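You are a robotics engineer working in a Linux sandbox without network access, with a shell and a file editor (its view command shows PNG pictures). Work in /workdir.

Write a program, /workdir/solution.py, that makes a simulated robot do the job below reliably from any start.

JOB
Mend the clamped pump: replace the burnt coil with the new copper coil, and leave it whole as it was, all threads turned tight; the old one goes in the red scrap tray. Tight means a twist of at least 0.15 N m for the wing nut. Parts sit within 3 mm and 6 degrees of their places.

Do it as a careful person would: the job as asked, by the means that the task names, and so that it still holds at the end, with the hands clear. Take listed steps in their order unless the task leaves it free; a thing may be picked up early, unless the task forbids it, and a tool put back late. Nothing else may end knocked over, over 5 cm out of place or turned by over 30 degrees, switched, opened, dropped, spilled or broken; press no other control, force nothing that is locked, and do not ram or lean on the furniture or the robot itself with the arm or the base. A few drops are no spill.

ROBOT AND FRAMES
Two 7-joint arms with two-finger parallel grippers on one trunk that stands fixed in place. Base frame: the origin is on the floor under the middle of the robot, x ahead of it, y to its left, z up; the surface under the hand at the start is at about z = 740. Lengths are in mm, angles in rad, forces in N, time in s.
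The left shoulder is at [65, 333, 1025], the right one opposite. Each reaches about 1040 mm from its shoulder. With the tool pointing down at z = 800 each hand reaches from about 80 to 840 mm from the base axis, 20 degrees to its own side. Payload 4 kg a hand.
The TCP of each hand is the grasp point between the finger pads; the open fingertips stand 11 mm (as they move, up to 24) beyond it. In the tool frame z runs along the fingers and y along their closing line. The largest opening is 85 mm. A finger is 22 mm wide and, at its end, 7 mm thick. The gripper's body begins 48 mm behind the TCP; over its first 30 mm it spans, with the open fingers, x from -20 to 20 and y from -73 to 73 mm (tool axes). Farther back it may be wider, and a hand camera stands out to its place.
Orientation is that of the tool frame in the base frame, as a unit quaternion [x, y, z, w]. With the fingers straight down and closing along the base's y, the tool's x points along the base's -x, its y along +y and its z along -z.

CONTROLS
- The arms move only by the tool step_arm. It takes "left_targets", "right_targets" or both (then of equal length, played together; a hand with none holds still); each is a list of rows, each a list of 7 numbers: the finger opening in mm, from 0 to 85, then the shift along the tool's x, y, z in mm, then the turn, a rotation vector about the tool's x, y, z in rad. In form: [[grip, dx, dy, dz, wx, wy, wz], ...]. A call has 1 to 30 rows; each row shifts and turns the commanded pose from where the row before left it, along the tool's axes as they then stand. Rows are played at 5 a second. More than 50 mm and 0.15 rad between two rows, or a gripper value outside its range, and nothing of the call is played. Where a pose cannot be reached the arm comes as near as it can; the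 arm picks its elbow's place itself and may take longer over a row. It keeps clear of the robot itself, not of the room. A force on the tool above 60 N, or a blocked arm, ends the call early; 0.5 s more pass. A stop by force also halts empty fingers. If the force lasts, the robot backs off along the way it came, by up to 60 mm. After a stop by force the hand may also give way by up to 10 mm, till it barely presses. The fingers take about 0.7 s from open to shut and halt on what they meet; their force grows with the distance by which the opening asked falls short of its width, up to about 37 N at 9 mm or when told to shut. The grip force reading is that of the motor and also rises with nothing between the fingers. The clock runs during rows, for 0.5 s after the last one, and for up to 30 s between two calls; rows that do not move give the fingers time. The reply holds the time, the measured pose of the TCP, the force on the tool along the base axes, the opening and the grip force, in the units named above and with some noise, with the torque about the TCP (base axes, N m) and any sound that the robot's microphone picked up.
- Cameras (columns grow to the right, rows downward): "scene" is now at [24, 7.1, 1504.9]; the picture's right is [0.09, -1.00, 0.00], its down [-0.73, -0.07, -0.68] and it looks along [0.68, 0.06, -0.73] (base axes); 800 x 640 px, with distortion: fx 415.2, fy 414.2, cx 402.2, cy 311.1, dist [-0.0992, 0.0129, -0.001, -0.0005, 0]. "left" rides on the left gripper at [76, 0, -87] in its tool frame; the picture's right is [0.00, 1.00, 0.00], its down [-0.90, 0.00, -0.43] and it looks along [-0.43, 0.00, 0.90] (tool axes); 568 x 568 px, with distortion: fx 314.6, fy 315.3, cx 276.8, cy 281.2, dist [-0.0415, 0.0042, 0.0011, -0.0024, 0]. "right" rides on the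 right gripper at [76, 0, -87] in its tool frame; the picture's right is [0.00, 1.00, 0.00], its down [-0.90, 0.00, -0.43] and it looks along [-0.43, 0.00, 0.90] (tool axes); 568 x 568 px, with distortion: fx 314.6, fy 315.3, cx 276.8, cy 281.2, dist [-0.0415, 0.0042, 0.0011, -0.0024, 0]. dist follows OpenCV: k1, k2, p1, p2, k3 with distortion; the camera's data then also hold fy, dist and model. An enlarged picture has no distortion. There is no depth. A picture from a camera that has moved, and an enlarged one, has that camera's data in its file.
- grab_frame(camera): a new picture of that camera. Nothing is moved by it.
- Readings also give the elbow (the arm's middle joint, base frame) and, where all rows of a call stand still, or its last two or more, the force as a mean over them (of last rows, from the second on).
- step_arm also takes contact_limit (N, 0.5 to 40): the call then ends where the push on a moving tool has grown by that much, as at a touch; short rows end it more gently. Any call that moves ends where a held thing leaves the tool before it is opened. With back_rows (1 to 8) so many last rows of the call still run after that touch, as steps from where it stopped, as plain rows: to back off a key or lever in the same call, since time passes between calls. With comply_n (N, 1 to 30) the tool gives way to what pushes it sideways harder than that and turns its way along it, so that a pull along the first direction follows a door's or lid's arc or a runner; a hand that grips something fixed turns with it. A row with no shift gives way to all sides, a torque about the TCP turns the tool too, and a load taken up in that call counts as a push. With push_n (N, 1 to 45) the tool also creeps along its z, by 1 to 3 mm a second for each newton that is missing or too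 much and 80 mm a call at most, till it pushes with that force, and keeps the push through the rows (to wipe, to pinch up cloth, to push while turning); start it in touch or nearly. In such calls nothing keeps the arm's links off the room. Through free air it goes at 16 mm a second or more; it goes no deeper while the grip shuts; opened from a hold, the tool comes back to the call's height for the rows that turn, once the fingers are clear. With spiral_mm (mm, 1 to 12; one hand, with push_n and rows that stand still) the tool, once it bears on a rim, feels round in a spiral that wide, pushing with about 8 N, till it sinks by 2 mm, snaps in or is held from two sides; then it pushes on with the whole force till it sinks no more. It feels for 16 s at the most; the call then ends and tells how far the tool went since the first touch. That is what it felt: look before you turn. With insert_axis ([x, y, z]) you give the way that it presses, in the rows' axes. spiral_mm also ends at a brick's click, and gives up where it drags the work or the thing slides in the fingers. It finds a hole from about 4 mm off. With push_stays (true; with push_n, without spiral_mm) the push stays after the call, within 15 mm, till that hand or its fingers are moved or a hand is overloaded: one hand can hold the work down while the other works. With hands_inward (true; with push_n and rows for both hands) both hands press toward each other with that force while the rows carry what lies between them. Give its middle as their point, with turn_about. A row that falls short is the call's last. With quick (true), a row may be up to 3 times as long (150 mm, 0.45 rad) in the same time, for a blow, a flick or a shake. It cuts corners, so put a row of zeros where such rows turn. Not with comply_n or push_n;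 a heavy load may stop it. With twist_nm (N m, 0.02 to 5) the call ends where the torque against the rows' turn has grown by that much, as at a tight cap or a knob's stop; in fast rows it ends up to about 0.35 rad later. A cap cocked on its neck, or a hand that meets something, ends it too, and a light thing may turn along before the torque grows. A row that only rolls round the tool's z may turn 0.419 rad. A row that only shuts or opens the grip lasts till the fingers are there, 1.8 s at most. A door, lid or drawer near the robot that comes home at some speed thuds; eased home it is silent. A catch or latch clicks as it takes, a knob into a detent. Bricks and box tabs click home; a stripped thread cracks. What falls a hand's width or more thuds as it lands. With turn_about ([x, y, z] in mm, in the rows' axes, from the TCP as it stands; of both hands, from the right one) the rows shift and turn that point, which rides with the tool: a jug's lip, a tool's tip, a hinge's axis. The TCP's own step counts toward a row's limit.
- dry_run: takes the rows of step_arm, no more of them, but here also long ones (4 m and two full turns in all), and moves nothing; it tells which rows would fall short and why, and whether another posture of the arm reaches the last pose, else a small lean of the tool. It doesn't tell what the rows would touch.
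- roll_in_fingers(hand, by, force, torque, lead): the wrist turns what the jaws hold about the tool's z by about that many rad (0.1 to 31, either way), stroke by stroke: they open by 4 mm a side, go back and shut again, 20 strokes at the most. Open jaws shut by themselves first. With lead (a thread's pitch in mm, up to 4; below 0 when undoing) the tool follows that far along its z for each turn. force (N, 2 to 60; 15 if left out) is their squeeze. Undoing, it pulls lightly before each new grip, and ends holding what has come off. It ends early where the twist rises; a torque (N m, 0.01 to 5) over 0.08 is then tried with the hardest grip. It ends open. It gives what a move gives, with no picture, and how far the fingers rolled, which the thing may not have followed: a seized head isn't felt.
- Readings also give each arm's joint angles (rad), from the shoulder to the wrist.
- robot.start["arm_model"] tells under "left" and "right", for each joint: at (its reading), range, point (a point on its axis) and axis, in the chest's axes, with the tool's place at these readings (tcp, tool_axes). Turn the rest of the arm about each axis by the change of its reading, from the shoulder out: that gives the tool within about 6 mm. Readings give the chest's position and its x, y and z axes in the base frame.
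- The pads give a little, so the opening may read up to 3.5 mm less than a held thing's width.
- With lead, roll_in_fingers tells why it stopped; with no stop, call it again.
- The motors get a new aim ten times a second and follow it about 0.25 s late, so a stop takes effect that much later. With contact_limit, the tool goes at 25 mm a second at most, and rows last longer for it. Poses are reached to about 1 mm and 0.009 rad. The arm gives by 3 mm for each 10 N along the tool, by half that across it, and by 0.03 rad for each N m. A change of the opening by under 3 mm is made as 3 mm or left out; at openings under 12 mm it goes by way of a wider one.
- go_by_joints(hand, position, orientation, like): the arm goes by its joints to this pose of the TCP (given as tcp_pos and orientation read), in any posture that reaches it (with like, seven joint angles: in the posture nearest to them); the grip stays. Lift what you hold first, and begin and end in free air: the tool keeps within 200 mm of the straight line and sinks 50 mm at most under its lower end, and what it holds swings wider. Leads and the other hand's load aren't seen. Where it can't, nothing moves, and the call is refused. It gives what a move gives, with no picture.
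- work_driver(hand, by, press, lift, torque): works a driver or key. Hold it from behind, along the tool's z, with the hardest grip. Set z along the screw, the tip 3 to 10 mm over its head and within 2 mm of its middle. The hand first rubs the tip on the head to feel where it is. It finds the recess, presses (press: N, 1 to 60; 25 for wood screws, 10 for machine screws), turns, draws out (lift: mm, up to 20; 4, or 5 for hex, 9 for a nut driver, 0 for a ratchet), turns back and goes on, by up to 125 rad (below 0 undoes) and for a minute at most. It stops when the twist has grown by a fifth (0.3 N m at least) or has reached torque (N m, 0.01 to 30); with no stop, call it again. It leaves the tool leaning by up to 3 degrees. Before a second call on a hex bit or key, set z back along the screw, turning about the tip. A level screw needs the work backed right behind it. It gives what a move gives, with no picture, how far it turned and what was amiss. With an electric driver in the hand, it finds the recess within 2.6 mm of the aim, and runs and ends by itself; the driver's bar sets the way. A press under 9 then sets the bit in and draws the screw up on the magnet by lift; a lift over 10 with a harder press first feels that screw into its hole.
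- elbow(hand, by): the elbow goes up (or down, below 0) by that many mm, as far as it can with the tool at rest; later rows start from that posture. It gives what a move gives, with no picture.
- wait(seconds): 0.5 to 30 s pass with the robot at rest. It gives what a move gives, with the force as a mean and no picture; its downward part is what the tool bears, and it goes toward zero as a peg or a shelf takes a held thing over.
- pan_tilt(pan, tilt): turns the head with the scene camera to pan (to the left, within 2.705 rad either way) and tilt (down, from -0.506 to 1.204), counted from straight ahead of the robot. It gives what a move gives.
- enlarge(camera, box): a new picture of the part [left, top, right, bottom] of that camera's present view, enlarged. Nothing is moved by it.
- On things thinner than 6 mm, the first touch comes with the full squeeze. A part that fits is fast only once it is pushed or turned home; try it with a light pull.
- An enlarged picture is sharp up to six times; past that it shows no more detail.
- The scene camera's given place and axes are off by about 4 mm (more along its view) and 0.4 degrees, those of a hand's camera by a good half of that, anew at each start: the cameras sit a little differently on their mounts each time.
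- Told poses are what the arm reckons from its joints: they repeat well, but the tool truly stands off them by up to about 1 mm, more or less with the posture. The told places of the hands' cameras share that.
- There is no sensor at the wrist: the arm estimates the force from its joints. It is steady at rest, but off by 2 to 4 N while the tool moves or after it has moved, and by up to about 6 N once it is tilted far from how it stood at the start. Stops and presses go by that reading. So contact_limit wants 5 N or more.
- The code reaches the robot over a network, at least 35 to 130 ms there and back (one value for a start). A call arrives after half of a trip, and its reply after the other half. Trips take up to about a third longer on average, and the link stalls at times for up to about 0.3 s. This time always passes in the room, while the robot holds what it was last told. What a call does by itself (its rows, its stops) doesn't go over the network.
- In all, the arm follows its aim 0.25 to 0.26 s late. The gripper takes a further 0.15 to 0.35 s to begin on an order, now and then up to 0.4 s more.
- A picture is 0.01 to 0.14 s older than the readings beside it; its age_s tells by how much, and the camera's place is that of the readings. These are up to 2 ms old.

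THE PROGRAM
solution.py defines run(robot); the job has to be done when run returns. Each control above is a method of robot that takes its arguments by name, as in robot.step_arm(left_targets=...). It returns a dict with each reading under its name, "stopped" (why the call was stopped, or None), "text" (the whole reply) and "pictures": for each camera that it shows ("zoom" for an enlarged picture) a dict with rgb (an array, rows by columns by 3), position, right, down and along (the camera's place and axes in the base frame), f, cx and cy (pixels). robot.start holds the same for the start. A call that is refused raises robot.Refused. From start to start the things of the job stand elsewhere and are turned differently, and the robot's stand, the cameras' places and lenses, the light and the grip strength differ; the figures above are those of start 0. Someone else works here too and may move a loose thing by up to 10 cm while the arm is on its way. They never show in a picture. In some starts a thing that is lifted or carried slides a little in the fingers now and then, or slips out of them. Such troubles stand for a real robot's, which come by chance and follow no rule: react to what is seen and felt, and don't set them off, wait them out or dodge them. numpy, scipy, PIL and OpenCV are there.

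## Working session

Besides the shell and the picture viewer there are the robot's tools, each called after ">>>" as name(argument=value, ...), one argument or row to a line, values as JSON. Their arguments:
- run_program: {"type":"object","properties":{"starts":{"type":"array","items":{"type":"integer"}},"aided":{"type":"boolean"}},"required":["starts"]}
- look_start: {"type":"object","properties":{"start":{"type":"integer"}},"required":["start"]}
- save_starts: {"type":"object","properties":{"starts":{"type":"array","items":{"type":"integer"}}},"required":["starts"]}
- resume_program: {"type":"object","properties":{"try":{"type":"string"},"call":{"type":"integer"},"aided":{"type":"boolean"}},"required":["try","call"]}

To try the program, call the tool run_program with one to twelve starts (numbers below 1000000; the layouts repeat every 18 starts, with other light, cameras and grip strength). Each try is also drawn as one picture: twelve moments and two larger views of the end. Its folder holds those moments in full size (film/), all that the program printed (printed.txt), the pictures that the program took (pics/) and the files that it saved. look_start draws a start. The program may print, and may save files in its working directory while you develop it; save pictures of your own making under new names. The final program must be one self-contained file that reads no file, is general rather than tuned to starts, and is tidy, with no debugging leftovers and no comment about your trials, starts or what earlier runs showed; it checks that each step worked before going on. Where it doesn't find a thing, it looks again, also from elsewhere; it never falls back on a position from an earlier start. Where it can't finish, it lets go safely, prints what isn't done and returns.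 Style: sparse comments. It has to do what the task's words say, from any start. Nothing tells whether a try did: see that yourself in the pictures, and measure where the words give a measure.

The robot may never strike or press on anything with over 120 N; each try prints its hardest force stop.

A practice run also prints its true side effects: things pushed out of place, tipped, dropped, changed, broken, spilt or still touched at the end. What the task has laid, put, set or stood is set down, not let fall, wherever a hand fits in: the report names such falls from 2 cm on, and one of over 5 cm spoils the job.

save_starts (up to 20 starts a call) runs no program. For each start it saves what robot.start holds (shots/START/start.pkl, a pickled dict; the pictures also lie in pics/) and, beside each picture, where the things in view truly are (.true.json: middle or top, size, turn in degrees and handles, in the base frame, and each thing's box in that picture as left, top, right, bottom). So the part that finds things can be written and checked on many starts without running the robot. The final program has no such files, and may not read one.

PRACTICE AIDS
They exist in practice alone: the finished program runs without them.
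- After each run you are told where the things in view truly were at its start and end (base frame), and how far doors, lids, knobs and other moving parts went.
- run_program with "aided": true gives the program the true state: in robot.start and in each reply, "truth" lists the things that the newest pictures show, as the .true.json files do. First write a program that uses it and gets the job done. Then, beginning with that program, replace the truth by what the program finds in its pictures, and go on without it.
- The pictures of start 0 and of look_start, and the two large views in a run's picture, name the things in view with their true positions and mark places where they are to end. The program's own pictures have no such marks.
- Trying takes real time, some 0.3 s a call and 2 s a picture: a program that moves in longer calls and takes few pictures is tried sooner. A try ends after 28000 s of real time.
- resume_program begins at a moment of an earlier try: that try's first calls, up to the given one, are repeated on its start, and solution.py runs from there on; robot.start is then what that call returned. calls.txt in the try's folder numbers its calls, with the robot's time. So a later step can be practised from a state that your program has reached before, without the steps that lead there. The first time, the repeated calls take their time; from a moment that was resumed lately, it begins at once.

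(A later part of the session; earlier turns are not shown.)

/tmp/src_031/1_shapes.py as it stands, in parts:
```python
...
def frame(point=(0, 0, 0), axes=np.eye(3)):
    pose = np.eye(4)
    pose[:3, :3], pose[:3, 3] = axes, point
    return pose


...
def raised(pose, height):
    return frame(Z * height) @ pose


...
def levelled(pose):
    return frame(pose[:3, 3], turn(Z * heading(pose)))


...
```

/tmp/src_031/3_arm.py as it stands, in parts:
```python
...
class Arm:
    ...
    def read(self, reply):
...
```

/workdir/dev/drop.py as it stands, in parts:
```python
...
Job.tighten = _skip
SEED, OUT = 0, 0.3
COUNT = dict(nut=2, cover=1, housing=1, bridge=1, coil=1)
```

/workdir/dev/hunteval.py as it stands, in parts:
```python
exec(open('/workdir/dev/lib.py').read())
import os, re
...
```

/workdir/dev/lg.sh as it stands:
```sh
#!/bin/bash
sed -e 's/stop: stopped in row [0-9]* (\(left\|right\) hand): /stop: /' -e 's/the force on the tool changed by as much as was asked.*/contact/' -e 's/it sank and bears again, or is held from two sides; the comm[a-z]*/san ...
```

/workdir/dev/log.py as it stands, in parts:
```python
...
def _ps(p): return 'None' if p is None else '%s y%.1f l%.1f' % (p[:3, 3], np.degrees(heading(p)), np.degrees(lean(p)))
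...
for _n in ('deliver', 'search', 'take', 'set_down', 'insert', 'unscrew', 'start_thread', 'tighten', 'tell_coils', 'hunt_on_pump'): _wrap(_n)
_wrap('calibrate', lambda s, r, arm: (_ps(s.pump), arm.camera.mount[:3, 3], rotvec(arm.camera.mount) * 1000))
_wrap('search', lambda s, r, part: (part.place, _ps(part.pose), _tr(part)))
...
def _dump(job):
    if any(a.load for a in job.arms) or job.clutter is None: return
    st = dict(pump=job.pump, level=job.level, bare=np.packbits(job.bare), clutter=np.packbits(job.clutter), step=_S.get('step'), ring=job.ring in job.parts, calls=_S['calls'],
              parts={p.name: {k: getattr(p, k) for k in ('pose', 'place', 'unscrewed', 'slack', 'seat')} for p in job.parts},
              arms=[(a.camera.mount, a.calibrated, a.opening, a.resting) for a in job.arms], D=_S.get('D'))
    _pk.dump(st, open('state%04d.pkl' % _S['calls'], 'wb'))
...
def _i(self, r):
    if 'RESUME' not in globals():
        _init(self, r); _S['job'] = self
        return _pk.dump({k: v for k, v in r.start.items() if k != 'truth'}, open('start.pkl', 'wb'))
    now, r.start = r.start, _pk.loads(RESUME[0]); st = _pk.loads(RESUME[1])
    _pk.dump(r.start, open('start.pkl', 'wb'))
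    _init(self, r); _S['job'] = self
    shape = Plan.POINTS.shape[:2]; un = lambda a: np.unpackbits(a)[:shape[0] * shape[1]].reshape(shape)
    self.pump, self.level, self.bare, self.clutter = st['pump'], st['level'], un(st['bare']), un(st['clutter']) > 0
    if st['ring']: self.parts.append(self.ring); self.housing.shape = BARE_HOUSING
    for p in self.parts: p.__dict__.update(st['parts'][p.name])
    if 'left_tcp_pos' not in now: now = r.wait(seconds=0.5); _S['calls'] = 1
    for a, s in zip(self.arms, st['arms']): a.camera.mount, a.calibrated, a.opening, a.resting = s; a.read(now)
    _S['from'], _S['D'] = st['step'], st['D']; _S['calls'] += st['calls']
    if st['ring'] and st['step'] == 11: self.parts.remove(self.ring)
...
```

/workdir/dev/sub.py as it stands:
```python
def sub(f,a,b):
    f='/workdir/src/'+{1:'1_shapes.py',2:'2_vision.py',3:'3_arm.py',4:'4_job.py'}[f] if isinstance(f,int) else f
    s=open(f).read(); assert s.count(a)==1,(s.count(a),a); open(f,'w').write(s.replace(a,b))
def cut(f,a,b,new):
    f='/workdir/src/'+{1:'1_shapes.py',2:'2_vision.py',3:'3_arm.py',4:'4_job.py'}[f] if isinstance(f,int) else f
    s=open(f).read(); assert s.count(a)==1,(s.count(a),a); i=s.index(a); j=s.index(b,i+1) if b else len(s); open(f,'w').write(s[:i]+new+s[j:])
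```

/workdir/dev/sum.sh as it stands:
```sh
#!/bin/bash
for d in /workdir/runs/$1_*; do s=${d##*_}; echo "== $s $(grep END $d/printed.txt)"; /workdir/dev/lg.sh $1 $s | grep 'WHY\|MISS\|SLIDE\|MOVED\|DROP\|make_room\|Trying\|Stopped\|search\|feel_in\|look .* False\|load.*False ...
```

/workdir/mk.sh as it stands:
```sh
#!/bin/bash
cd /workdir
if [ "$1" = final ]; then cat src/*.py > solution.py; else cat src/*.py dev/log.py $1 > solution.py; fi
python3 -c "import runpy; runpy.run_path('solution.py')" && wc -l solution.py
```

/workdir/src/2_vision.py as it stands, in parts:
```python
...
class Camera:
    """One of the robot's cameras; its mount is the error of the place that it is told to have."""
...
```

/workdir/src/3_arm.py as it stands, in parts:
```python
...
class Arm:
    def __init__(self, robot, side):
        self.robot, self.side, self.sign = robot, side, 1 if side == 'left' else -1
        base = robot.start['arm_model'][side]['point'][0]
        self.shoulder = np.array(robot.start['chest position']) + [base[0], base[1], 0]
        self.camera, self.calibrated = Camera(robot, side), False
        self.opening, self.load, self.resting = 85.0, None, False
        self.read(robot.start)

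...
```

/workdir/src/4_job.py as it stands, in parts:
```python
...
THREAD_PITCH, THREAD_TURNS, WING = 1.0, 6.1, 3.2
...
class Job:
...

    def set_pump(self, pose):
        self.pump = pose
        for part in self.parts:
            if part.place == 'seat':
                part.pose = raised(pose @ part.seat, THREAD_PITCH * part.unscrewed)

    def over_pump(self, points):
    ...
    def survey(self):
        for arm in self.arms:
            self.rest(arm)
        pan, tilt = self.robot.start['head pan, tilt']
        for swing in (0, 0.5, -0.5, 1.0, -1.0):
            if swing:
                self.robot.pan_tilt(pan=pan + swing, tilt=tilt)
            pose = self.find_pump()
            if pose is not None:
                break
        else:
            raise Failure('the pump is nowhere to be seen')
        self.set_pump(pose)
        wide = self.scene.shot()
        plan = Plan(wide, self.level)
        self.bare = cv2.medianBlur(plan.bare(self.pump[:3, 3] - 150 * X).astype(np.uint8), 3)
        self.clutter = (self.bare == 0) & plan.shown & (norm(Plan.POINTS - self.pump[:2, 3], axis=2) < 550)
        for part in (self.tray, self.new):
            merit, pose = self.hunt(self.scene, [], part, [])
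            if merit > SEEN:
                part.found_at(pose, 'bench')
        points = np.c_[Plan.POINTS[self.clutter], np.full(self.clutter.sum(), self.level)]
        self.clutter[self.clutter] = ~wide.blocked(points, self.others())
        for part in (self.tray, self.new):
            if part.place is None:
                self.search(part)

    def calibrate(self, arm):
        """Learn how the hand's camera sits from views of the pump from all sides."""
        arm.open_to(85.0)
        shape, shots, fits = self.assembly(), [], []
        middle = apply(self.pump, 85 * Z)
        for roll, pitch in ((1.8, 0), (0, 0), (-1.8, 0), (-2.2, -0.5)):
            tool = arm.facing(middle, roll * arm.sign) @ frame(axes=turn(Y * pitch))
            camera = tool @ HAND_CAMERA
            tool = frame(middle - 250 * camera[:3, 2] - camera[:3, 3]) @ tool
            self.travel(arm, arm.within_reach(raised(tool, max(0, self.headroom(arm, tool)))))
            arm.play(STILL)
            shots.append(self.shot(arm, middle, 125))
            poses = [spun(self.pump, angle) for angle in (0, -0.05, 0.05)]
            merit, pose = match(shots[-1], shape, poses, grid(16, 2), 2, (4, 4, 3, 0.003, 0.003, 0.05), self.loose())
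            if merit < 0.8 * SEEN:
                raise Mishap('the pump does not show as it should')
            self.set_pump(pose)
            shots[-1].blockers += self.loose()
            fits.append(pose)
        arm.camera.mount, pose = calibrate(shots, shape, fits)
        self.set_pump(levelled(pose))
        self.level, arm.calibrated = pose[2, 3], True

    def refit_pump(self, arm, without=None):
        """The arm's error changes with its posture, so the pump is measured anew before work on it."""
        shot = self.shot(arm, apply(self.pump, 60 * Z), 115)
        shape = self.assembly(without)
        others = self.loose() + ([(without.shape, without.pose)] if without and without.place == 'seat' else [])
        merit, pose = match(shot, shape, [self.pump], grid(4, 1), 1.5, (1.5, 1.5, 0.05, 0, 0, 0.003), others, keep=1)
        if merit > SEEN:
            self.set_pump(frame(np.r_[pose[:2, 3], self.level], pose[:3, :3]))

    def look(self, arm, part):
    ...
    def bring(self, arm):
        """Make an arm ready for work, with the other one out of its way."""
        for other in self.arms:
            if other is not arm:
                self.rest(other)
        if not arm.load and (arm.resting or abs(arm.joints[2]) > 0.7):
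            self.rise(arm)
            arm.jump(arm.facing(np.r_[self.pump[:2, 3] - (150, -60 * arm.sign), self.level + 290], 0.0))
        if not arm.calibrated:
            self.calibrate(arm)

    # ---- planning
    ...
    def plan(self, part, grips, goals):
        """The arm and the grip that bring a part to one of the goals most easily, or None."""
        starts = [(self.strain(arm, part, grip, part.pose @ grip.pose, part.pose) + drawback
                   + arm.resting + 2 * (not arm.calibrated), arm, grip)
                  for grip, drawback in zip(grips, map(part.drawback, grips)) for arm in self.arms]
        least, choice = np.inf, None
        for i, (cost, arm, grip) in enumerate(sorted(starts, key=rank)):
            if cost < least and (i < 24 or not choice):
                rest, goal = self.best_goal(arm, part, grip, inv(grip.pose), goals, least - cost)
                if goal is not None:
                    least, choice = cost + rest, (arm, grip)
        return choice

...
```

>>> run_program(
  starts=[38,45,46,48,49,50,51,52,53],
  aided=true,
)

```text
start 38: the program ran to its end; ended at 1159 s after 688 calls; force stops 0; side effects: none; picture: runs/033_start38/film.png
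truly, at the start (base frame, mm): copper coil middle [668.0, 121.0, 783.0], turned -90.0 degrees; new copper coil middle [479.0, 10.0, 759.0], turned 64.0 degrees; terminal bridge middle [668.0, 100.0, 807.0], turned -90.0 degrees; rotor housing middle [668.0, 100.0, 833.0], turned -90.0 degrees; seal ring middle [668.0, 100.0, 848.0], turned -90.0 degrees; volute cover middle [654.0, 100.0, 875.0], turned -90.0 degrees; wing nut middle [668.0, 153.0, 867.0], turned -90.0 degrees; wing nut middle [668.0, 47.0, 867.0], turned -90.0 degrees; burnt coil middle [668.0, 79.0, 783.0], turned -90.0 degrees; red scrap tray top [728.0, -120.0, 744.0], turned -90.0 degrees
truly, at the end (base frame, mm): copper coil middle [668.0, 121.0, 783.0], turned -90.0 degrees; new copper coil middle [668.0, 79.0, 783.0], turned 90.0 degrees; terminal bridge middle [669.0, 99.0, 807.0], turned -90.0 degrees; rotor housing middle [668.0, 100.0, 833.0], turned -90.0 degrees; seal ring middle [669.0, 100.0, 848.0], turned -90.0 degrees; volute cover middle [655.0, 100.0, 875.0], turned -90.0 degrees; wing nut middle [668.0, 153.0, 867.0], turned -50.0 degrees; wing nut middle [668.0, 47.0, 867.0], turned -59.0 degrees; burnt coil middle [729.0, -120.0, 763.0], turned -90.0 degrees; red scrap tray top [728.0, -120.0, 744.0], turned -90.0 degrees; thumb nut middle [576.0, 523.0, 759.0], turned -90.0 degrees; thumb nut middle [576.0, 473.0, 759.0], turned -90.0 degrees; thumb nut middle [576.0, 573.0, 759.0], turned -90.0 degrees

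start 45: the program ran to its end; ended at 1151 s after 668 calls; force stops 0; side effects: none; picture: runs/033_start45/film.png
truly, at the start (base frame, mm): copper coil middle [668.0, 121.0, 783.0], turned -90.0 degrees; new copper coil middle [493.0, 77.0, 759.0], turned -71.0 degrees; terminal bridge middle [668.0, 100.0, 807.0], turned -90.0 degrees; rotor housing middle [668.0, 100.0, 833.0], turned -90.0 degrees; seal ring middle [668.0, 100.0, 848.0], turned -90.0 degrees; volute cover middle [654.0, 100.0, 875.0], turned -90.0 degrees; wing nut middle [668.0, 153.0, 867.0], turned -90.0 degrees; wing nut middle [668.0, 47.0, 867.0], turned -90.0 degrees; burnt coil middle [668.0, 79.0, 783.0], turned -90.0 degrees; red scrap tray top [728.0, -120.0, 744.0], turned -90.0 degrees
truly, at the end (base frame, mm): copper coil middle [668.0, 121.0, 783.0], turned -90.0 degrees; new copper coil middle [668.0, 79.0, 783.0], turned 90.0 degrees; terminal bridge middle [669.0, 100.0, 807.0], turned -90.0 degrees; rotor housing middle [669.0, 100.0, 833.0], turned -90.0 degrees; seal ring middle [669.0, 100.0, 848.0], turned -90.0 degrees; volute cover middle [655.0, 99.0, 875.0], turned -90.0 degrees; wing nut middle [668.0, 153.0, 867.0], turned -50.0 degrees; wing nut middle [668.0, 47.0, 867.0], turned -59.0 degrees; burnt coil middle [728.0, -121.0, 763.0], turned 0.0 degrees; red scrap tray top [728.0, -120.0, 744.0], turned -90.0 degrees; thumb nut middle [576.0, 523.0, 759.0], turned -90.0 degrees; thumb nut middle [576.0, 473.0, 759.0], turned -90.0 degrees; thumb nut middle [576.0, 573.0, 759.0], turned -90.0 degrees

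start 46: the program ran to its end; ended at 1124 s after 665 calls; force stops 0; side effects: none; picture: runs/033_start46/film.png
truly, at the start (base frame, mm): copper coil middle [668.0, 121.0, 783.0], turned -90.0 degrees; new copper coil middle [527.0, 126.0, 759.0], turned -168.0 degrees; terminal bridge middle [668.0, 100.0, 807.0], turned -90.0 degrees; rotor housing middle [668.0, 100.0, 833.0], turned -90.0 degrees; seal ring middle [668.0, 100.0, 848.0], turned -90.0 degrees; volute cover middle [654.0, 100.0, 875.0], turned -90.0 degrees; wing nut middle [668.0, 153.0, 867.0], turned -90.0 degrees; wing nut middle [668.0, 47.0, 867.0], turned -90.0 degrees; burnt coil middle [668.0, 79.0, 783.0], turned -90.0 degrees; red scrap tray top [728.0, -120.0, 744.0], turned -90.0 degrees
truly, at the end (base frame, mm): copper coil middle [668.0, 121.0, 783.0], turned -90.0 degrees; new copper coil middle [668.0, 79.0, 783.0], turned -90.0 degrees; terminal bridge middle [668.0, 100.0, 807.0], turned -90.0 degrees; rotor housing middle [668.0, 99.0, 833.0], turned -90.0 degrees; seal ring middle [668.0, 99.0, 848.0], turned -90.0 degrees; volute cover middle [654.0, 99.0, 875.0], turned -91.0 degrees; wing nut middle [668.0, 153.0, 867.0], turned -50.0 degrees; wing nut middle [668.0, 47.0, 867.0], turned -59.0 degrees; burnt coil middle [727.0, -121.0, 763.0], turned 180.0 degrees; red scrap tray top [728.0, -120.0, 744.0], turned -90.0 degrees; thumb nut middle [576.0, 523.0, 759.0], turned -90.0 degrees; thumb nut middle [576.0, 473.0, 759.0], turned -90.0 degrees; thumb nut middle [576.0, 573.0, 759.0], turned -90.0 degrees

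start 48: the program ran to its end; ended at 1196 s after 689 calls; force stops 0; side effects: none; picture: runs/033_start48/film.png
truly, at the start (base frame, mm): copper coil middle [668.0, 21.0, 783.0], turned -90.0 degrees; new copper coil middle [518.0, 50.0, 759.0], turned 31.0 degrees; terminal bridge middle [668.0, 0.0, 807.0], turned -90.0 degrees; rotor housing middle [668.0, 0.0, 833.0], turned -90.0 degrees; seal ring middle [668.0, 0.0, 848.0], turned -90.0 degrees; volute cover middle [654.0, 0.0, 875.0], turned -90.0 degrees; wing nut middle [668.0, 53.0, 867.0], turned -90.0 degrees; wing nut middle [668.0, -53.0, 867.0], turned -90.0 degrees; burnt coil middle [668.0, -21.0, 783.0], turned -90.0 degrees; red scrap tray top [728.0, -220.0, 744.0], turned -90.0 degrees; thumb nut middle [576.0, 373.0, 759.0], turned -90.0 degrees; rotor middle [688.0, 310.0, 824.0], turned -90.0 degrees
truly, at the end (base frame, mm): copper coil middle [668.0, 21.0, 783.0], turned -90.0 degrees; new copper coil middle [668.0, -21.0, 783.0], turned 90.0 degrees; terminal bridge middle [667.0, 0.0, 807.0], turned -90.0 degrees; rotor housing middle [669.0, 0.0, 833.0], turned -90.0 degrees; seal ring middle [668.0, 0.0, 848.0], turned -90.0 degrees; volute cover middle [655.0, 0.0, 875.0], turned -90.0 degrees; wing nut middle [668.0, 53.0, 867.0], turned -59.0 degrees; wing nut middle [668.0, -53.0, 867.0], turned -10.0 degrees; burnt coil middle [729.0, -219.0, 763.0], turned -90.0 degrees; red scrap tray top [728.0, -220.0, 744.0], turned -90.0 degrees; thumb nut middle [576.0, 523.0, 759.0], turned -90.0 degrees; thumb nut middle [576.0, 473.0, 759.0], turned -90.0 degrees

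start 49: the program ran to its end; ended at 1183 s after 707 calls; force stops 0; side effects: none; picture: runs/033_start49/film.png
truly, at the start (base frame, mm): copper coil middle [618.0, 71.0, 783.0], turned -90.0 degrees; new copper coil middle [496.0, -211.0, 759.0], turned 74.0 degrees; terminal bridge middle [618.0, 50.0, 807.0], turned -90.0 degrees; rotor housing middle [618.0, 50.0, 833.0], turned -90.0 degrees; seal ring middle [618.0, 50.0, 848.0], turned -90.0 degrees; volute cover middle [604.0, 50.0, 875.0], turned -90.0 degrees; wing nut middle [618.0, 103.0, 867.0], turned -90.0 degrees; wing nut middle [618.0, -3.0, 867.0], turned -90.0 degrees; burnt coil middle [618.0, 29.0, 783.0], turned -90.0 degrees; red scrap tray top [683.0, -106.0, 744.0], turned -75.0 degrees; rotor middle [638.0, 360.0, 824.0], turned -90.0 degrees; thumb nut middle [526.0, 423.0, 759.0], turned -90.0 degrees
truly, at the end (base frame, mm): copper coil middle [618.0, 71.0, 783.0], turned -90.0 degrees; new copper coil middle [618.0, 28.0, 783.0], turned -90.0 degrees; terminal bridge middle [619.0, 49.0, 807.0], turned -90.0 degrees; rotor housing middle [618.0, 49.0, 833.0], turned -90.0 degrees; seal ring middle [618.0, 49.0, 848.0], turned -90.0 degrees; volute cover middle [604.0, 49.0, 875.0], turned -90.0 degrees; wing nut middle [618.0, 103.0, 867.0], turned -57.0 degrees; wing nut middle [618.0, -3.0, 867.0], turned 115.0 degrees; burnt coil middle [683.0, -107.0, 763.0], turned -15.0 degrees; red scrap tray top [683.0, -106.0, 744.0], turned -75.0 degrees; thumb nut middle [526.0, 523.0, 759.0], turned -90.0 degrees; thumb nut middle [526.0, 473.0, 759.0], turned -90.0 degrees; thumb nut middle [526.0, 573.0, 759.0], turned -90.0 degrees; thumb nut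 middle [526.0, 423.0, 759.0], turned -90.0 degrees; spinner cap middle [581.0, 465.0, 763.0], turned -90.0 degrees

start 50: the program ran to its end; ended at 1124 s after 645 calls; force stops 0; side effects: none; picture: runs/033_start50/film.png
truly, at the start (base frame, mm): copper coil middle [668.0, 121.0, 783.0], turned -90.0 degrees; new copper coil middle [552.0, 54.0, 759.0], turned -162.0 degrees; terminal bridge middle [668.0, 100.0, 807.0], turned -90.0 degrees; rotor housing middle [668.0, 100.0, 833.0], turned -90.0 degrees; seal ring middle [668.0, 100.0, 848.0], turned -90.0 degrees; volute cover middle [654.0, 100.0, 875.0], turned -90.0 degrees; wing nut middle [668.0, 153.0, 867.0], turned -90.0 degrees; wing nut middle [668.0, 47.0, 867.0], turned -90.0 degrees; burnt coil middle [668.0, 79.0, 783.0], turned -90.0 degrees; red scrap tray top [627.0, -134.0, 744.0], turned -115.0 degrees
truly, at the end (base frame, mm): copper coil middle [668.0, 121.0, 783.0], turned -90.0 degrees; new copper coil middle [668.0, 79.0, 783.0], turned 90.0 degrees; terminal bridge middle [669.0, 100.0, 807.0], turned -90.0 degrees; rotor housing middle [669.0, 99.0, 833.0], turned -90.0 degrees; seal ring middle [668.0, 99.0, 848.0], turned -90.0 degrees; volute cover middle [655.0, 99.0, 875.0], turned -90.0 degrees; wing nut middle [668.0, 153.0, 867.0], turned -50.0 degrees; wing nut middle [668.0, 47.0, 867.0], turned -59.0 degrees; burnt coil middle [628.0, -134.0, 763.0], turned 5.0 degrees; red scrap tray top [627.0, -134.0, 744.0], turned -115.0 degrees; thumb nut middle [576.0, 523.0, 759.0], turned -90.0 degrees; thumb nut middle [576.0, 473.0, 759.0], turned -90.0 degrees; thumb nut middle [576.0, 573.0, 759.0], turned -90.0 degrees

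start 51: the program ran to its end; ended at 1587 s after 814 calls; force stops 0; side effects: none; picture: runs/033_start51/film.png
truly, at the start (base frame, mm): copper coil middle [618.0, 71.0, 783.0], turned -90.0 degrees; new copper coil middle [608.0, -240.0, 759.0], turned -86.0 degrees; terminal bridge middle [618.0, 50.0, 807.0], turned -90.0 degrees; rotor housing middle [618.0, 50.0, 833.0], turned -90.0 degrees; seal ring middle [618.0, 50.0, 848.0], turned -90.0 degrees; volute cover middle [604.0, 50.0, 875.0], turned -90.0 degrees; wing nut middle [618.0, 103.0, 867.0], turned -90.0 degrees; wing nut middle [618.0, -3.0, 867.0], turned -90.0 degrees; burnt coil middle [618.0, 29.0, 783.0], turned -90.0 degrees; red scrap tray top [488.0, 14.0, 744.0], turned 114.0 degrees; red scrap tray middle [488.0, 14.0, 757.0], turned 114.0 degrees; rotor middle [638.0, 360.0, 824.0], turned -90.0 degrees; thumb nut middle [526.0, 423.0, 759.0], turned -90.0 degrees; thumb nut middle [526.0, 473.0, 759.0], turned -90.0 degrees
truly, at the end (base frame, mm): copper coil middle [618.0, 71.0, 783.0], turned -90.0 degrees; new copper coil middle [618.0, 29.0, 783.0], turned -90.0 degrees; terminal bridge middle [617.0, 50.0, 807.0], turned -90.0 degrees; rotor housing middle [619.0, 50.0, 833.0], turned -90.0 degrees; seal ring middle [618.0, 50.0, 848.0], turned -90.0 degrees; volute cover middle [605.0, 50.0, 875.0], turned -90.0 degrees; wing nut middle [618.0, 103.0, 867.0], turned -56.0 degrees; wing nut middle [618.0, -3.0, 867.0], turned -65.0 degrees; burnt coil middle [489.0, 15.0, 763.0], turned 24.0 degrees; red scrap tray top [488.0, 14.0, 744.0], turned 114.0 degrees; thumb nut middle [526.0, 523.0, 759.0], turned -90.0 degrees; thumb nut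 middle [526.0, 473.0, 759.0], turned -90.0 degrees; thumb nut middle [526.0, 573.0, 759.0], turned -90.0 degrees; thumb nut middle [526.0, 423.0, 759.0], turned -90.0 degrees; spinner cap middle [581.0, 465.0, 763.0], turned -90.0 degrees; drive collar middle [581.0, 540.0, 757.0], turned -90.0 degrees

start 52: the program ran to its end; ended at 1108 s after 652 calls; force stops 0; side effects: none; picture: runs/033_start52/film.png
truly, at the start (base frame, mm): copper coil middle [718.0, 271.0, 783.0], turned -90.0 degrees; new copper coil middle [755.0, 398.0, 759.0], turned -29.0 degrees; terminal bridge middle [718.0, 250.0, 807.0], turned -90.0 degrees; rotor housing middle [718.0, 250.0, 833.0], turned -90.0 degrees; seal ring middle [718.0, 250.0, 848.0], turned -90.0 degrees; volute cover middle [704.0, 250.0, 875.0], turned -90.0 degrees; wing nut middle [718.0, 303.0, 867.0], turned -90.0 degrees; wing nut middle [718.0, 197.0, 867.0], turned -90.0 degrees; burnt coil middle [718.0, 229.0, 783.0], turned -90.0 degrees; red scrap tray top [726.0, 51.0, 744.0], turned -19.0 degrees
truly, at the end (base frame, mm): copper coil middle [718.0, 271.0, 783.0], turned -90.0 degrees; new copper coil middle [719.0, 228.0, 783.0], turned 90.0 degrees; terminal bridge middle [718.0, 249.0, 807.0], turned -90.0 degrees; rotor housing middle [719.0, 249.0, 833.0], turned -90.0 degrees; seal ring middle [719.0, 249.0, 848.0], turned -90.0 degrees; volute cover middle [704.0, 250.0, 875.0], turned -91.0 degrees; wing nut middle [718.0, 303.0, 867.0], turned -37.0 degrees; wing nut middle [718.0, 197.0, 867.0], turned -60.0 degrees; burnt coil middle [728.0, 51.0, 763.0], turned 42.0 degrees; red scrap tray top [726.0, 51.0, 744.0], turned -19.0 degrees

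start 53: the program ran to its end; ended at 1074 s after 653 calls; force stops 0; side effects: none; picture: runs/033_start53/film.png
truly, at the start (base frame, mm): copper coil middle [618.0, 71.0, 783.0], turned -90.0 degrees; new copper coil middle [475.0, 110.0, 759.0], turned 66.0 degrees; terminal bridge middle [618.0, 50.0, 807.0], turned -90.0 degrees; rotor housing middle [618.0, 50.0, 833.0], turned -90.0 degrees; seal ring middle [618.0, 50.0, 848.0], turned -90.0 degrees; volute cover middle [604.0, 50.0, 875.0], turned -90.0 degrees; wing nut middle [618.0, 103.0, 867.0], turned -90.0 degrees; wing nut middle [618.0, -3.0, 867.0], turned -90.0 degrees; burnt coil middle [618.0, 29.0, 783.0], turned -90.0 degrees; red scrap tray top [672.0, -111.0, 744.0], turned 120.0 degrees; rotor middle [638.0, 360.0, 824.0], turned -90.0 degrees; thumb nut middle [526.0, 423.0, 759.0], turned -90.0 degrees; link plug middle [638.0, 415.0, 766.0], turned -90.0 degrees; thumb nut middle [526.0, 473.0, 759.0], turned -90.0 degrees; spinner cap middle [581.0, 465.0, 763.0], turned -90.0 degrees; fan capacitor middle [706.0, 353.0, 767.0], turned -90.0 degrees
truly, at the end (base frame, mm): copper coil middle [618.0, 71.0, 783.0], turned -90.0 degrees; new copper coil middle [618.0, 29.0, 783.0], turned -90.0 degrees; terminal bridge middle [618.0, 50.0, 807.0], turned -90.0 degrees; rotor housing middle [619.0, 50.0, 833.0], turned -90.0 degrees; seal ring middle [619.0, 50.0, 848.0], turned -90.0 degrees; volute cover middle [605.0, 50.0, 875.0], turned -90.0 degrees; wing nut middle [618.0, 103.0, 867.0], turned 114.0 degrees; wing nut middle [618.0, -3.0, 867.0], turned -76.0 degrees; burnt coil middle [673.0, -111.0, 763.0], turned -61.0 degrees; red scrap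 tray top [672.0, -111.0, 744.0], turned 120.0 degrees; thumb nut middle [526.0, 523.0, 759.0], turned -90.0 degrees; thumb nut middle [526.0, 473.0, 759.0], turned -90.0 degrees; thumb nut middle [526.0, 573.0, 759.0], turned -90.0 degrees; thumb nut middle [526.0, 423.0, 759.0], turned -90.0 degrees; spinner cap middle [581.0, 465.0, 763.0], turned -90.0 degrees; drive collar middle [581.0, 540.0, 757.0], turned -90.0 degrees
```

```bash
cd /workdir; cp -r src /tmp/src_033; dev/sum.sh 033 30 | cut -c1-130
```

```text
== start38  688 1159.0  END
 332 569.0 MISS width 0.0 for 38.0 TRUE [472.0, 66.0] foot 740.0 y150.0 t0
Trying again: the fingers missed the new coil.
 338 580.1 look left new coil -> False [479.4 8.8 741.5] y154.0 l0.1 TRUE [472.0, 66.0] foot 740.0 y150.0 t0
 338 580.1 search new coil
 343 586.5 search new coil -> bench [472. 65.8 741.5] y149.6 l0.0 TRUE [472.0, 66.0] foot 740.0 y150.0 t0
 464 770.0 feel_in left -> gap -0.3 off [-0.7 0.5] TRUE [668.0, 47.0] foot 864.0 y72.0 t0
The right wing nut is tight at 0.57 N m.
 583 979.4 feel_in left -> gap -0.6 off [-0.6 1.8] TRUE [668.0, 153.0] foot 864.0 y81.0 t0
The left wing nut is tight at 0.63 N m.
== start45  668 1150.7  END
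 320 578.8 look left new coil -> False [500.4 76.2 740. ] y19.0 l0.0 TRUE [470.0, 66.0] foot 740.0 y18.0 t0
 320 578.8 search new coil
 325 584.2 search new coil -> bench [420.8 40.8 739.9] y24.1 l0.0 TRUE [421.0, 41.0] foot 740.0 y24.0 t0
The right wing nut is tight at 0.37 N m.
 565 973.5 feel_in left -> gap -0.2 off [0.3 1.2] TRUE [668.0, 153.0] foot 864.0 y81.0 t0
The left wing nut is tight at 0.65 N m.
== start46  665 1123.5  END
 439 740.6 feel_in left -> gap 0.6 off [0.6 1.1] TRUE [668.0, 47.0] foot 864.0 y72.0 t0
The right wing nut is tight at 0.57 N m.
The left wing nut is tight at 0.61 N m.
== start48  689 1196.1  END
 294 539.4 TRUE SLIDE terminal bridge [0.8 0.1 3.1] tilt 0 foot 777.0
 415 715.7 TRUE SLIDE cover [ -9. 22.6 109.7] tilt 0 foot 740.0
Trying again: the cover slipped out of the fingers.
 415 715.7 search cover
 419 721.0 search cover -> bench [441.5 -74.7 740.5] y-19.0 l0.0 TRUE [428.0, -70.0] foot 740.0 y-19.0 t0
 462 788.6 feel_in right -> gap 0.1 off [-0.8 0.1] TRUE [668.0, -53.0] foot 864.0 y121.0 t0
The right wing nut is tight at 0.48 N m.
 586 1014.5 feel_in left -> gap -0.2 off [-1. -0.4] TRUE [668.0, 53.0] foot 864.0 y73.0 t0
The left wing nut is tight at 0.56 N m.
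== start49  707 1182.7  END
 310 537.8 TRUE SLIDE new coil [0.1 1.1 3.2] tilt 1 foot 894.0
 410 675.2 stop: the held thing left the tool; the commanded pose is now the ['heard: thud'] 
 410 675.2 TRUE SLIDE right wing nut [ -4.7 10.8 187.9] tilt 0 foot 740.0
Trying again: the right wing nut slipped out of the fingers.
 410 675.2 search right wing nut
 414 678.3 search right wing nut -> bench [494.3 24.3 741.9] y93.0 l0.0 TRUE [496.0, 24.0] foot 740.0 y93.0 t0
The right wing nut is tight at 0.61 N m.
 546 906.2 stop: the held thing left the tool; the commanded pose is now the ['heard: thud'] 
 546 906.2 TRUE SLIDE left wing nut [-100.4 27. 69.8] tilt 0 foot 858.0
Trying again: the left wing nut slipped out of the fingers.
 546 906.2 search left wing nut
 553 921.9 search left wing nut -> bench [431.2 77.9 747.6] y-100.6 l90.0 TRUE [441.0, 74.0] foot 735.0 y-29.0 t90
The left wing nut is tight at 0.60 N m.
== start50  645 1123.8  END
 421 719.6 feel_in left -> gap -0.8 off [-0.7 1.4] TRUE [668.0, 47.0] foot 864.0 y73.0 t0
The right wing nut is tight at 0.58 N m.
 540 942.0 feel_in left -> gap -0.6 off [-0.4 0.4] TRUE [668.0, 153.0] foot 864.0 y82.0 t0
The left wing nut is tight at 0.63 N m.
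== start51  814 1586.9  END
 369 644.5 feel_in left -> gap 2.9 off [0.5 0.3] TRUE [619.0, 51.0] foot 802.0 y0.0 t0
 370 650.3 feel_in left -> gap 3.1 off [-0.5 0.5] TRUE [617.0, 51.0] foot 802.0 y0.0 t1
 371 667.5 feel_in left -> gap 2.8 off [-0.9 -0.8] TRUE [617.0, 49.0] foot 802.0 y0.0 t0
 394 705.4 feel_in left -> gap 2.9 off [-0.7 0.7] TRUE [617.0, 50.0] foot 813.0 y0.0 t0
 395 722.6 feel_in left -> gap 1.9 off [-0.2 0.6] TRUE [618.0, 49.0] foot 813.0 y0.0 t0
 396 729.0 feel_in left -> gap 1.7 off [-0.3 1. ] TRUE [618.0, 50.0] foot 813.0 y0.0 t1
 408 739.3 look left cover -> False [367.7 167.7 741.3] y-0.1 l0.0 TRUE [380.0, 199.0] foot 740.0 y-2.0 t0
 408 739.3 search cover
 413 745.3 search cover -> bench [421.1 227. 738.1] y-0.7 l0.0 TRUE [406.0, 227.0] foot 740.0 y-1.0 t0
 434 792.2 feel_in left -> gap 3.4 off [-0.3 -1.4] TRUE [604.0, 49.0] foot 852.0 y0.0 t0
 435 809.0 feel_in left -> gap 3.5 off [-0.2 -2.2] TRUE [605.0, 49.0] foot 851.0 y0.0 t2
 436 825.7 TRUE SLIDE cover [-3.3 -1.3 -0.6] tilt 5 foot 850.0
 436 825.7 feel_in left -> gap 3.2 off [-0.1 -2.6] TRUE [606.0, 49.0] foot 850.0 y0.0 t5
Trying again: the cover did not go home.
 463 881.9 feel_in left -> gap 3.2 off [-0.1 -1.1] TRUE [603.0, 50.0] foot 852.0 y0.0 t0
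 464 898.7 feel_in left -> gap 3.0 off [ 0.8 -1.6] TRUE [605.0, 49.0] foot 851.0 y0.0 t3
 465 915.5 TRUE SLIDE cover [-2.9 -1.2 -0.7] tilt 4 foot 850.0
 465 915.5 feel_in left -> gap 3.1 off [ 0.9 -0.4] TRUE [606.0, 51.0] foot 850.0 y0.0 t4
Trying again: the cover did not go home.
 498 968.0 feel_in left -> gap 3.8 off [ 1.4 -0.6] TRUE [605.0, 50.0] foot 852.0 y0.0 t1
 499 976.0 feel_in left -> gap 3.7 off [-0.4 -1.3] TRUE [603.0, 49.0] foot 852.0 y0.0 t0
 500 993.2 feel_in left -> gap 3.5 off [-0. -1.4] TRUE [604.0, 49.0] foot 852.0 y0.0 t0
Trying again: the cover did not go home.
 530 1043.3 feel_in left -> gap 3.7 off [ 0.9 -0.6] TRUE [605.0, 50.0] foot 852.0 y0.0 t1
 531 1060.5 feel_in left -> gap 3.4 off [0.6 0. ] TRUE [605.0, 50.0] foot 851.0 y0.0 t2
 532 1077.2 feel_in left -> gap 3.1 off [ 0.7 -0.4] TRUE [604.0, 49.0] foot 852.0 y0.0 t0
Trying again: the cover did not go home.
 564 1140.5 feel_in left -> gap 2.8 off [-2.7 -0.3] TRUE [602.0, 50.0] foot 849.0 y0.0 t3
 565 1157.3 TRUE MOVED rotor housing [-2. 0. 0. 0.] since 564
 565 1157.3 feel_in left -> gap 1.9 off [-1.2 -0.6] TRUE [604.0, 49.0] foot 852.0 y0.0 t1
== start52  652 1107.9  END
The right wing nut is tight at 0.58 N m.
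 553 928.7 feel_in left -> gap -0.8 off [-1. 0.2] TRUE [718.0, 303.0] foot 864.0 y95.0 t0
The left wing nut is tight at 0.58 N m.
== start53  653 1074.2  END
 325 560.3 MISS width 0.0 for 34.0 TRUE [403.0, 339.0] foot 740.0 y1.0 t0
Trying again: the fingers missed the terminal bridge.
 326 560.3 look left terminal bridge -> False [417.8 249.1 739.9] y0.2 l0.0 TRUE [403.0, 339.0] foot 740.0 y1.0 t0
 326 560.3 search terminal bridge
 331 566.2 search terminal bridge -> bench [403.1 337.7 739.8] y1.3 l0.0 TRUE [403.0, 339.0] foot 740.0 y1.0 t0
The right wing nut is tight at 0.63 N m.
The left wing nut is tight at 0.80 N m.
```

```bash
cd /workdir && dev/lg.sh 033 start51 | grep 'calibrate\|PUMP\|lower\|tight\|look_at_load' | cut -c1-170 | awk '!/match PUMP/ || $1<60 || ($1>290 && $1<345)' | head -70
```

```text
 4 17.0 match PUMP 0.72 (tint 0.94) [614. 51.4 744.3] y0.1 l0.1
 15 32.5 match PUMP 0.72 (tint 0.93) [617.9 51.4 742.1] y0.1 l0.0
 18 37.0 match PUMP 0.74 (tint 0.93) [618.2 48.1 742.4] y-0.0 l0.1
 21 41.4 match PUMP 0.79 (tint 0.93) [621. 49.2 742. ] y-0.0 l0.1
 24 44.8 match PUMP 0.76 (tint 0.95) [621.3 50.3 741.7] y0.0 l0.1
 24 44.8 calibrate left -> [619.3 49.9 741.4] y-0.0 l0.0 [-1.8 -0.7 0.4] [-1. -0.4 0.2]
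 27 51.7 match PUMP 0.70 (tint 0.89) [619.2 49.9 741.4] y-0.0 l0.0
 116 214.0 look_at_load left -> True slid [0. 0. 0.] [0. 0. 0.] [ 572.6 -138.2 780.9] y0.2 l0.3 TRUE [571.0, -138.0] foot 779.0 y0.0 t0
 118 217.8 lower left 5 -> gap 1.7 off [0.2 0.4] TRUE [571.0, -137.0] foot 740.0 y0.0 t0
 211 382.7 look_at_load left -> True slid [0. 0. 0.] [0. 0. 0.] [481. 217.4 781.4] y45.0 l0.3 TRUE [481.0, 218.0] foot 780.0 y225.0 t0
 213 386.5 lower left 5 -> gap 0.3 off [-0.1 -0.6] TRUE [479.0, 217.0] foot 740.0 y225.0 t0
 232 410.0 look_at_load left -> True slid [ 0.3 -0.3 -0.1] [0.1 0.1 0.1] [367. 167. 781.6] y-0.1 l0.4 TRUE [352.0, 168.0] foot 780.0 y0.0 t0
 234 415.1 lower left 5 -> gap -0.2 off [0.5 0.1] TRUE [353.0, 168.0] foot 740.0 y0.0 t0
 253 441.0 look_at_load left -> True slid [-0.4 -0.1 -0.3] [ 0.2 0.1 -0.2] [ 464.4 -187.9 781. ] y0.5 l0.6 TRUE [463.0, -187.0] foot 779.0 y1.0 t1
 255 445.8 lower left 5 -> gap -0.3 off [ 0.1 -0.4] TRUE [464.0, -187.0] foot 740.0 y0.0 t0
 275 471.8 look_at_load left -> True slid [ 0.4 -0.1 0.6] [-0.1 -0.5 -0. ] [578. 238.6 780.4] y-0.1 l0.6 TRUE [577.0, 238.0] foot 780.0 y0.0 t0
 277 476.1 lower left 5 -> gap -0.5 off [ 0. -0.2] TRUE [576.0, 237.0] foot 740.0 y0.0 t0
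 296 509.2 look_at_load left -> True slid [-0.5 -0.1 0. ] [-0.2 0.6 -0. ] [484.7 14.9 814.1] y114.2 l0.6 TRUE [484.0, 15.0] foot 813.0 y114.0 t0
 300 514.9 lower left 5 -> gap 0.5 off [-0.1 0.2] TRUE [489.0, 15.0] foot 744.0 y114.0 t1
 311 535.6 match PUMP 0.81 (tint 0.94) [618.7 48.6 737.3] y-0.2 l0.1
 314 540.0 match PUMP 0.81 (tint 0.95) [617.2 50.6 737.4] y-0.3 l0.1
 317 544.5 match PUMP 0.82 (tint 0.95) [619.4 52. 736.6] y-0.3 l0.2
 320 548.0 match PUMP 0.75 (tint 0.96) [620.1 52.1 737.3] y-0.4 l0.2
 320 548.0 calibrate right -> [618.8 50.3 738. ] y-0.1 l0.0 [ 0.1 0.4 -1.4] [ 3.3 3.9 -1.6]
 332 571.1 look_at_load right -> True slid [ 0.3 -0.1 -0.6] [ 0.3 0.1 -0.1] [618.9 29.5 894.7] y179.9 l0.4 TRUE [619.0, 29.0] foot 897.0 y0.0 t0
 333 571.1 match PUMP 0.85 (tint 0.96) [618.3 50.3 738. ] y-0.1 l0.0
 339 584.7 lower right 6 -> gap 0.1 off [0.3 0.1] TRUE [618.0, 29.0] foot 764.0 y0.0 t0
 342 587.4 match PUMP 0.83 (tint 0.97) [618.6 50.5 738. ] y-0.1 l0.0
 361 616.9 look_at_load left -> True slid [-0.3 -0.2 1. ] [-0.2 -0.3 -0.2] [618.4 50.8 893. ] y0.1 l0.5 TRUE [617.0, 50.0] foot 892.0 y0.0 t0
 368 627.3 lower left 6 -> gap 3.1 off [ 0.4 -0.4] TRUE [619.0, 50.0] foot 802.0 y0.0 t0
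 386 689.2 look_at_load left -> True slid [ 0.2 -0.2 0.7] [-0.1 -0.3 -0.7] [619.1 49.7 892.8] y0.6 l0.1 TRUE [618.0, 50.0] foot 892.0 y1.0 t0
 393 699.9 lower left 6 -> gap 2.8 off [0.3 0.1] TRUE [619.0, 50.0] foot 813.0 y0.0 t0
 427 767.1 look_at_load left -> True slid [-0.3 -0.5 -0.9] [ 0. -0. -0.1] [619.3 50.2 894.1] y-0.3 l0.1 TRUE [604.0, 50.0] foot 893.0 y0.0 t0
 433 775.0 lower left 6 -> gap 3.7 off [-0.1 0.3] TRUE [604.0, 51.0] foot 852.0 y0.0 t0
 441 833.5 look_at_load left -> True slid [-1.9 -0.1 -1.8] [ 0.2 -0.2 8.8] [367.4 168.9 779.2] y-9.0 l0.5 TRUE [352.0, 171.0] foot 778.0 y-9.0 t0
 443 838.1 lower left 5 -> gap 2.8 off [-0.1 0.3] TRUE [352.0, 168.0] foot 740.0 y0.0 t0
 457 857.1 look_at_load left -> True slid [ 0.8 -0.3 -2.4] [ 0.2 0. -0.1] [619.3 49.8 896.4] y-0.0 l0.3 TRUE [604.0, 50.0] foot 895.0 y0.0 t0
 462 864.7 lower left 6 -> gap 3.4 off [ 0.2 -0.1] TRUE [603.0, 50.0] foot 852.0 y0.0 t0
 470 923.5 look_at_load left -> True slid [ 1.7 0.1 -3.8] [-0.1 -1.7 11.1] [366.7 167.6 779.1] y-11.5 l1.7 TRUE [352.0, 170.0] foot 776.0 y-12.0 t2
 472 928.2 lower left 5 -> gap 3.2 off [0.2 0.2] TRUE [352.0, 168.0] foot 740.0 y0.0 t0
 473 929.4 lower left 9 -> gap 3.2 off [0.3 0. ] TRUE [353.0, 168.0] foot 740.0 y0.0 t0
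 490 951.6 look_at_load left -> True slid [ 0.5 -0.3 -1. ] [ 0.2 0.2 -0.2] [619. 49.7 896.6] y0.2 l0.6 TRUE [604.0, 49.0] foot 895.0 y0.0 t0
 497 960.8 lower left 6 -> gap 3.8 off [-0.1 -0.4] TRUE [603.0, 50.0] foot 852.0 y0.0 t0
 505 1001.0 look_at_load left -> True slid [ 0.1 0.1 -1.1] [0.2 0.5 0.1] [367.2 168.3 778.1] y-0.3 l0.3 TRUE [352.0, 169.0] foot 777.0 y0.0 t0
 507 1005.8 lower left 5 -> gap 3.0 off [-0. 0.8] TRUE [352.0, 169.0] foot 740.0 y0.0 t0
 508 1007.0 lower left 9 -> gap 3.0 off [0.1 0.7] TRUE [352.0, 169.0] foot 740.0 y0.0 t0
 522 1026.8 look_at_load left -> True slid [ 0.6 -0. -2.4] [ 0.4 0.2 -0.1] [619. 50.2 896.5] y0.3 l0.4 TRUE [604.0, 50.0] foot 895.0 y0.0 t0
 529 1035.5 lower left 6 -> gap 3.5 off [0.1 0.1] TRUE [604.0, 50.0] foot 852.0 y0.0 t0
 537 1084.9 look_at_load left -> True slid [ 1.3 -0.2 -2.7] [0. 0. 3.3] [367.7 167.1 778.2] y-3.5 l0.6 TRUE [353.0, 168.0] foot 777.0 y-3.0 t1
 539 1089.8 lower left 5 -> gap 2.6 off [ 1.5 -0.2] TRUE [353.0, 168.0] foot 740.0 y0.0 t0
 556 1114.4 look_at_load left -> True slid [-0.6 0.2 0.2] [-0.2 0.3 0.1] [619.7 50.2 895.5] y-0.2 l0.6 TRUE [605.0, 51.0] foot 894.0 y0.0 t0
 563 1123.3 lower left 6 -> gap 3.2 off [0.5 0.1] TRUE [605.0, 50.0] foot 852.0 y0.0 t1
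 583 1197.2 look_at_load left -> True slid [0. 0. 0.] [0. 0. 0.] [619. -3.4 894.2] y66.5 l0.1 TRUE [618.0, -4.0] foot 895.0 y67.0 t1
 590 1204.3 lower left 5 -> gap 1.2 off [-0.9 0.3] TRUE [618.0, -3.0] foot 864.0 y67.0 t0
 594 1213.7 tighten right wing nut
The right wing nut is tight at 0.67 N m.
 707 1404.2 look_at_load left -> True slid [0. 0. 0.] [0. 0. 0.] [619.9 102.8 895.2] y-104.7 l0.3 TRUE [620.0, 104.0] foot 896.0 y75.0 t0
 714 1411.0 lower left 5 -> gap 4.6 off [ 0.4 -0.9] TRUE [620.0, 103.0] foot 868.0 y75.0 t0
 719 1428.2 tighten left wing nut
The left wing nut is tight at 0.60 N m.
```

```bash
cd /workdir && cat > /tmp/e.py <<'EOF'
exec(open('/workdir/dev/sub.py').read())
sub(3, "self.camera, self.calibrated = Camera(robot, side), False", "self.camera, self.level = Camera(robot, side), None")
sub(4, '''        self.set_pump(levelled(pose))
        self.level, arm.calibrated = pose[2, 3], True
''', '''        self.set_pump(pose)
        arm.level = pose[2, 3]
''')
sub(4, '''        if not arm.calibrated:
            self.calibrate(arm)
''', '''        if arm.level is None:
            self.calibrate(arm)
        self.level = arm.level  # each arm reckons heights a little differently
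        self.set_pump(self.pump)
''')
sub(4, "2 * (not arm.calibrated)", "2 * (arm.level is None)")
sub(4, '''    def set_pump(self, pose):
        self.pump = pose
        for part in self.parts:
            if part.place == 'seat':
                part.pose = raised(pose @ part.seat, THREAD_PITCH * part.unscrewed)
''', '''    def set_pump(self, pose):
        self.pump = raised(levelled(pose), self.level - pose[2, 3])
        for part in self.parts:
            if part.place == 'seat':
                part.pose = raised(self.pump @ part.seat, THREAD_PITCH * part.unscrewed)
''')
sub(4, "            self.set_pump(frame(np.r_[pose[:2, 3], self.level], pose[:3, :3]))\n", "            self.set_pump(pose)\n")
sub('/workdir/dev/log.py', "arms=[(a.camera.mount, a.calibrated,", "arms=[(a.camera.mount, a.level,")
sub('/workdir/dev/log.py', "a.camera.mount, a.calibrated, a.opening, a.resting = s; a.read(now)", "a.camera.mount, a.level, a.opening, a.resting = s; a.level = {True: self.level, False: None}.get(a.level, a.level); a.read(now)")
sub('/workdir/dev/lib.py', "a.camera.mount, a.calibrated, a.opening, a.resting = s", "a.camera.mount, a.level, a.opening, a.resting = s; a.level = {True: job.level, False: None}.get(a.level, a.level)")
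sub('/workdir/dev/log.py', "(_ps(s.pump), arm.camera.mount[:3, 3]", "(_ps(s.pump), 'level %.1f' % arm.level, arm.camera.mount[:3, 3]")
EOF
python3 /tmp/e.py; grep -n "calibrated" src/*.py dev/*.py | head; grep -n "set_pump\|self.bring" src/4_job.py
```

```text
194:    def set_pump(self, pose):
286:        self.bring(arm)
311:            self.bring(arm)
356:        self.set_pump(pose)
387:            self.set_pump(pose)
391:        self.set_pump(pose)
401:            self.set_pump(pose)
494:        self.set_pump(self.pump)
613:        self.bring(arm)
890:            self.set_pump(self.pump)
897:        self.set_pump(self.pump)
```

```bash
cd /workdir && cat > /tmp/e.py <<'EOF'
exec(open('/workdir/dev/sub.py').read())
sub(4, '''        self.level = arm.level  # each arm reckons heights a little differently
        self.set_pump(self.pump)
''', '''        if arm.level != self.level:  # each arm reckons heights a little differently
            self.level = arm.level
            self.set_pump(self.pump)
''')
EOF
python3 /tmp/e.py; cat dev/res.sh dev/exp3.py dev/g.sh; ls runs | tail -5; dev/lg.sh 033 start49 | sed -n '/left wing nut slipped/,/start_thread/p' | cut -c1-150 | grep -v 'match .* 0\.[0-3]' | head -40
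```

```text
#!/bin/bash
# res.sh TRYDIR CALL [extra]: build a solution that resumes from that state
cd /workdir
python3 - "$1" "$2" <<'P'
import sys, base64, zlib, pickle, numpy as np
d, n = 'runs/' + sys.argv[1], int(sys.argv[2])
s = pickle.load(open(d + '/start.pkl', 'rb'))
for p in s['pictures'].values(): p['rgb'] = np.asarray(p['rgb'])
b = [base64.b64encode(zlib.compress(x)).decode() for x in (pickle.dumps(s), open(d + '/state%04d.pkl' % n, 'rb').read())]
open('/tmp/resume.py', 'w').write('import base64, zlib\nRESUME = [zlib.decompress(base64.b64decode(x)) for x in %r]\n' % b)
P
./mk.sh "$3 /tmp/resume.py"

# ==== dev: recover a lost part and stand it in the open
def _exp(self):
    part = {'nut': self.nuts[0], 'housing': self.housing}['nut']
    for n in range(8):
        try:
            self.free_hands()
            if part.place is None: self.search(part)
            if part.place != 'pump' and lean(part.pose) < 0.05 and self.plan(part, part.kind.grips, self.spots(part)): break
            if not self.carry(part, 'bench'): self.make_room(part)
        except Mishap as m: print('Trying again:', m)
Job.steps = lambda self: [('exp', functools.partial(_exp, self))]
#!/bin/bash
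for s in ${@:2}; do echo "== $s"; /workdir/dev/lg.sh $1 start$s | awk '/DROP/ {p=1} p' | grep 'plan .*low\|plan.*None\|search .*->\|Trying\|MISS\|WHY\|Stopped\|STOOD\|DROP\|MOVED\|Error\|make_room' | grep -v 'flaw 0.0 low 0 slant -\?0 ' | sed -e 's/^ *\([0-9]*\) [0-9.]* /\1 /' -e 's/\(left\|right\) wing //' -e 's/-> [0-9]* [0-9]* //' -e 's/ foot [0-9.]*//' -e 's/Trying again: //' -e 's/\.0\([],]\)/\1/g' | cut -c1-190; done
033_start49
033_start50
033_start51
033_start52
033_start53
Trying again: the left wing nut slipped out of the fingers.
 546 906.2 search left wing nut
 547 907.8 hunt_on_pump left left wing nut
 549 913.0 match PUMP 0.71 (tint 0.93) [617.5 49.2 741.9] y-0.0 l0.0
 549 913.0 refit_pump left -> [617.5 49.2 741.9] y-0.0 l0.0
 552 921.9 match TRAY 0.92 (tint 0.93) [ 682.2 -105.7 741.9] y105.2 l0.0
 553 921.9 match NUT 0.78 (tint 0.97) [431.2 77.9 747.6] y79.4 l90.0
 553 921.9 search left wing nut -> bench [431.2 77.9 747.6] y-100.6 l90.0 TRUE [441.0, 74.0] foot 735.0 y-29.0 t90
 553 921.9 plan left wing nut -> 0 8 None
 553 921.9 plan left wing nut -> 0 128 None
 553 921.9 plan left wing nut -> 424 128 left w29.3 flaw 6.1 low 1 slant -0 roll 0 -> lean 21
 553 921.9 take left left wing nut
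 557 939.3 match NUT 0.76 (tint 0.97) [430.6 78.5 745.4] y-100.9 l90.5
 557 939.3 look left left wing nut -> True [431.8 77.8 748.7] y-100.9 l90.5 TRUE [441.0, 74.0] foot 735.0 y-29.0 t90
 569 953.3 shut_on left left wing nut -> 29.9 [441.3 72.3 763.5] j [ 0.6 0.7 0. 1.8 -0. 0.6 -0.1] TRUE [441.0, 73.0] foot 735.0 y-32.0 t90
 570 954.4 set_down left bench
 573 964.1 look_at_load left -> True slid [0. 0. 0.] [ 0. -0. 0.] [460.6 107.5 784.8] y-0.3 l21.5 TRUE [461.0, 111.0] foot 780.0 y3.0 t21
 575 967.9 stop: contact
 575 967.9 lower left 5 -> gap -1.0 off [-0.1 -0.7] TRUE [460.0, 110.0] foot 738.0 y3.0 t22
 578 971.7 let_go left bench -> Mz 0.16
 579 971.7 match NUT 0.84 (tint 0.71) [456.8 106. 741.8] y2.9 l0.0
 579 971.7 look left left wing nut -> True [456.8 106. 741.8] y2.9 l0.0 TRUE [459.0, 108.0] foot 740.0 y3.0 t0
 579 971.7 plan left wing nut -> 2 8 left w3.2 flaw 0.0 low 0 slant 0 roll -0 -> lean 0
 579 971.7 take left left wing nut
 584 980.5 match NUT 0.81 (tint 0.81) [457.6 107.9 741.9] y3.0 l0.0
 584 980.5 look left left wing nut -> True [457.6 107.9 741.9] y3.0 l0.0 TRUE [459.0, 108.0] foot 740.0 y3.0 t0
 590 988.3 shut_on left left wing nut -> 3.2 [457.8 108.7 777.1] j [ 0.6 0.7 0.1 1.8 -0.1 0.6 -0.5] TRUE [459.0, 109.0] foot 740.0 y3.0 t0
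 591 989.5 start_thread left
```

```bash
cd /workdir && sed -i 's/^SEED, OUT = 0, 0.3/SEED, OUT = 1, 0.4/; s/^COUNT = dict(nut=2,/COUNT = dict(nut=1,/' dev/drop.py && ./mk.sh dev/drop.py
```

```text
1846 solution.py
```

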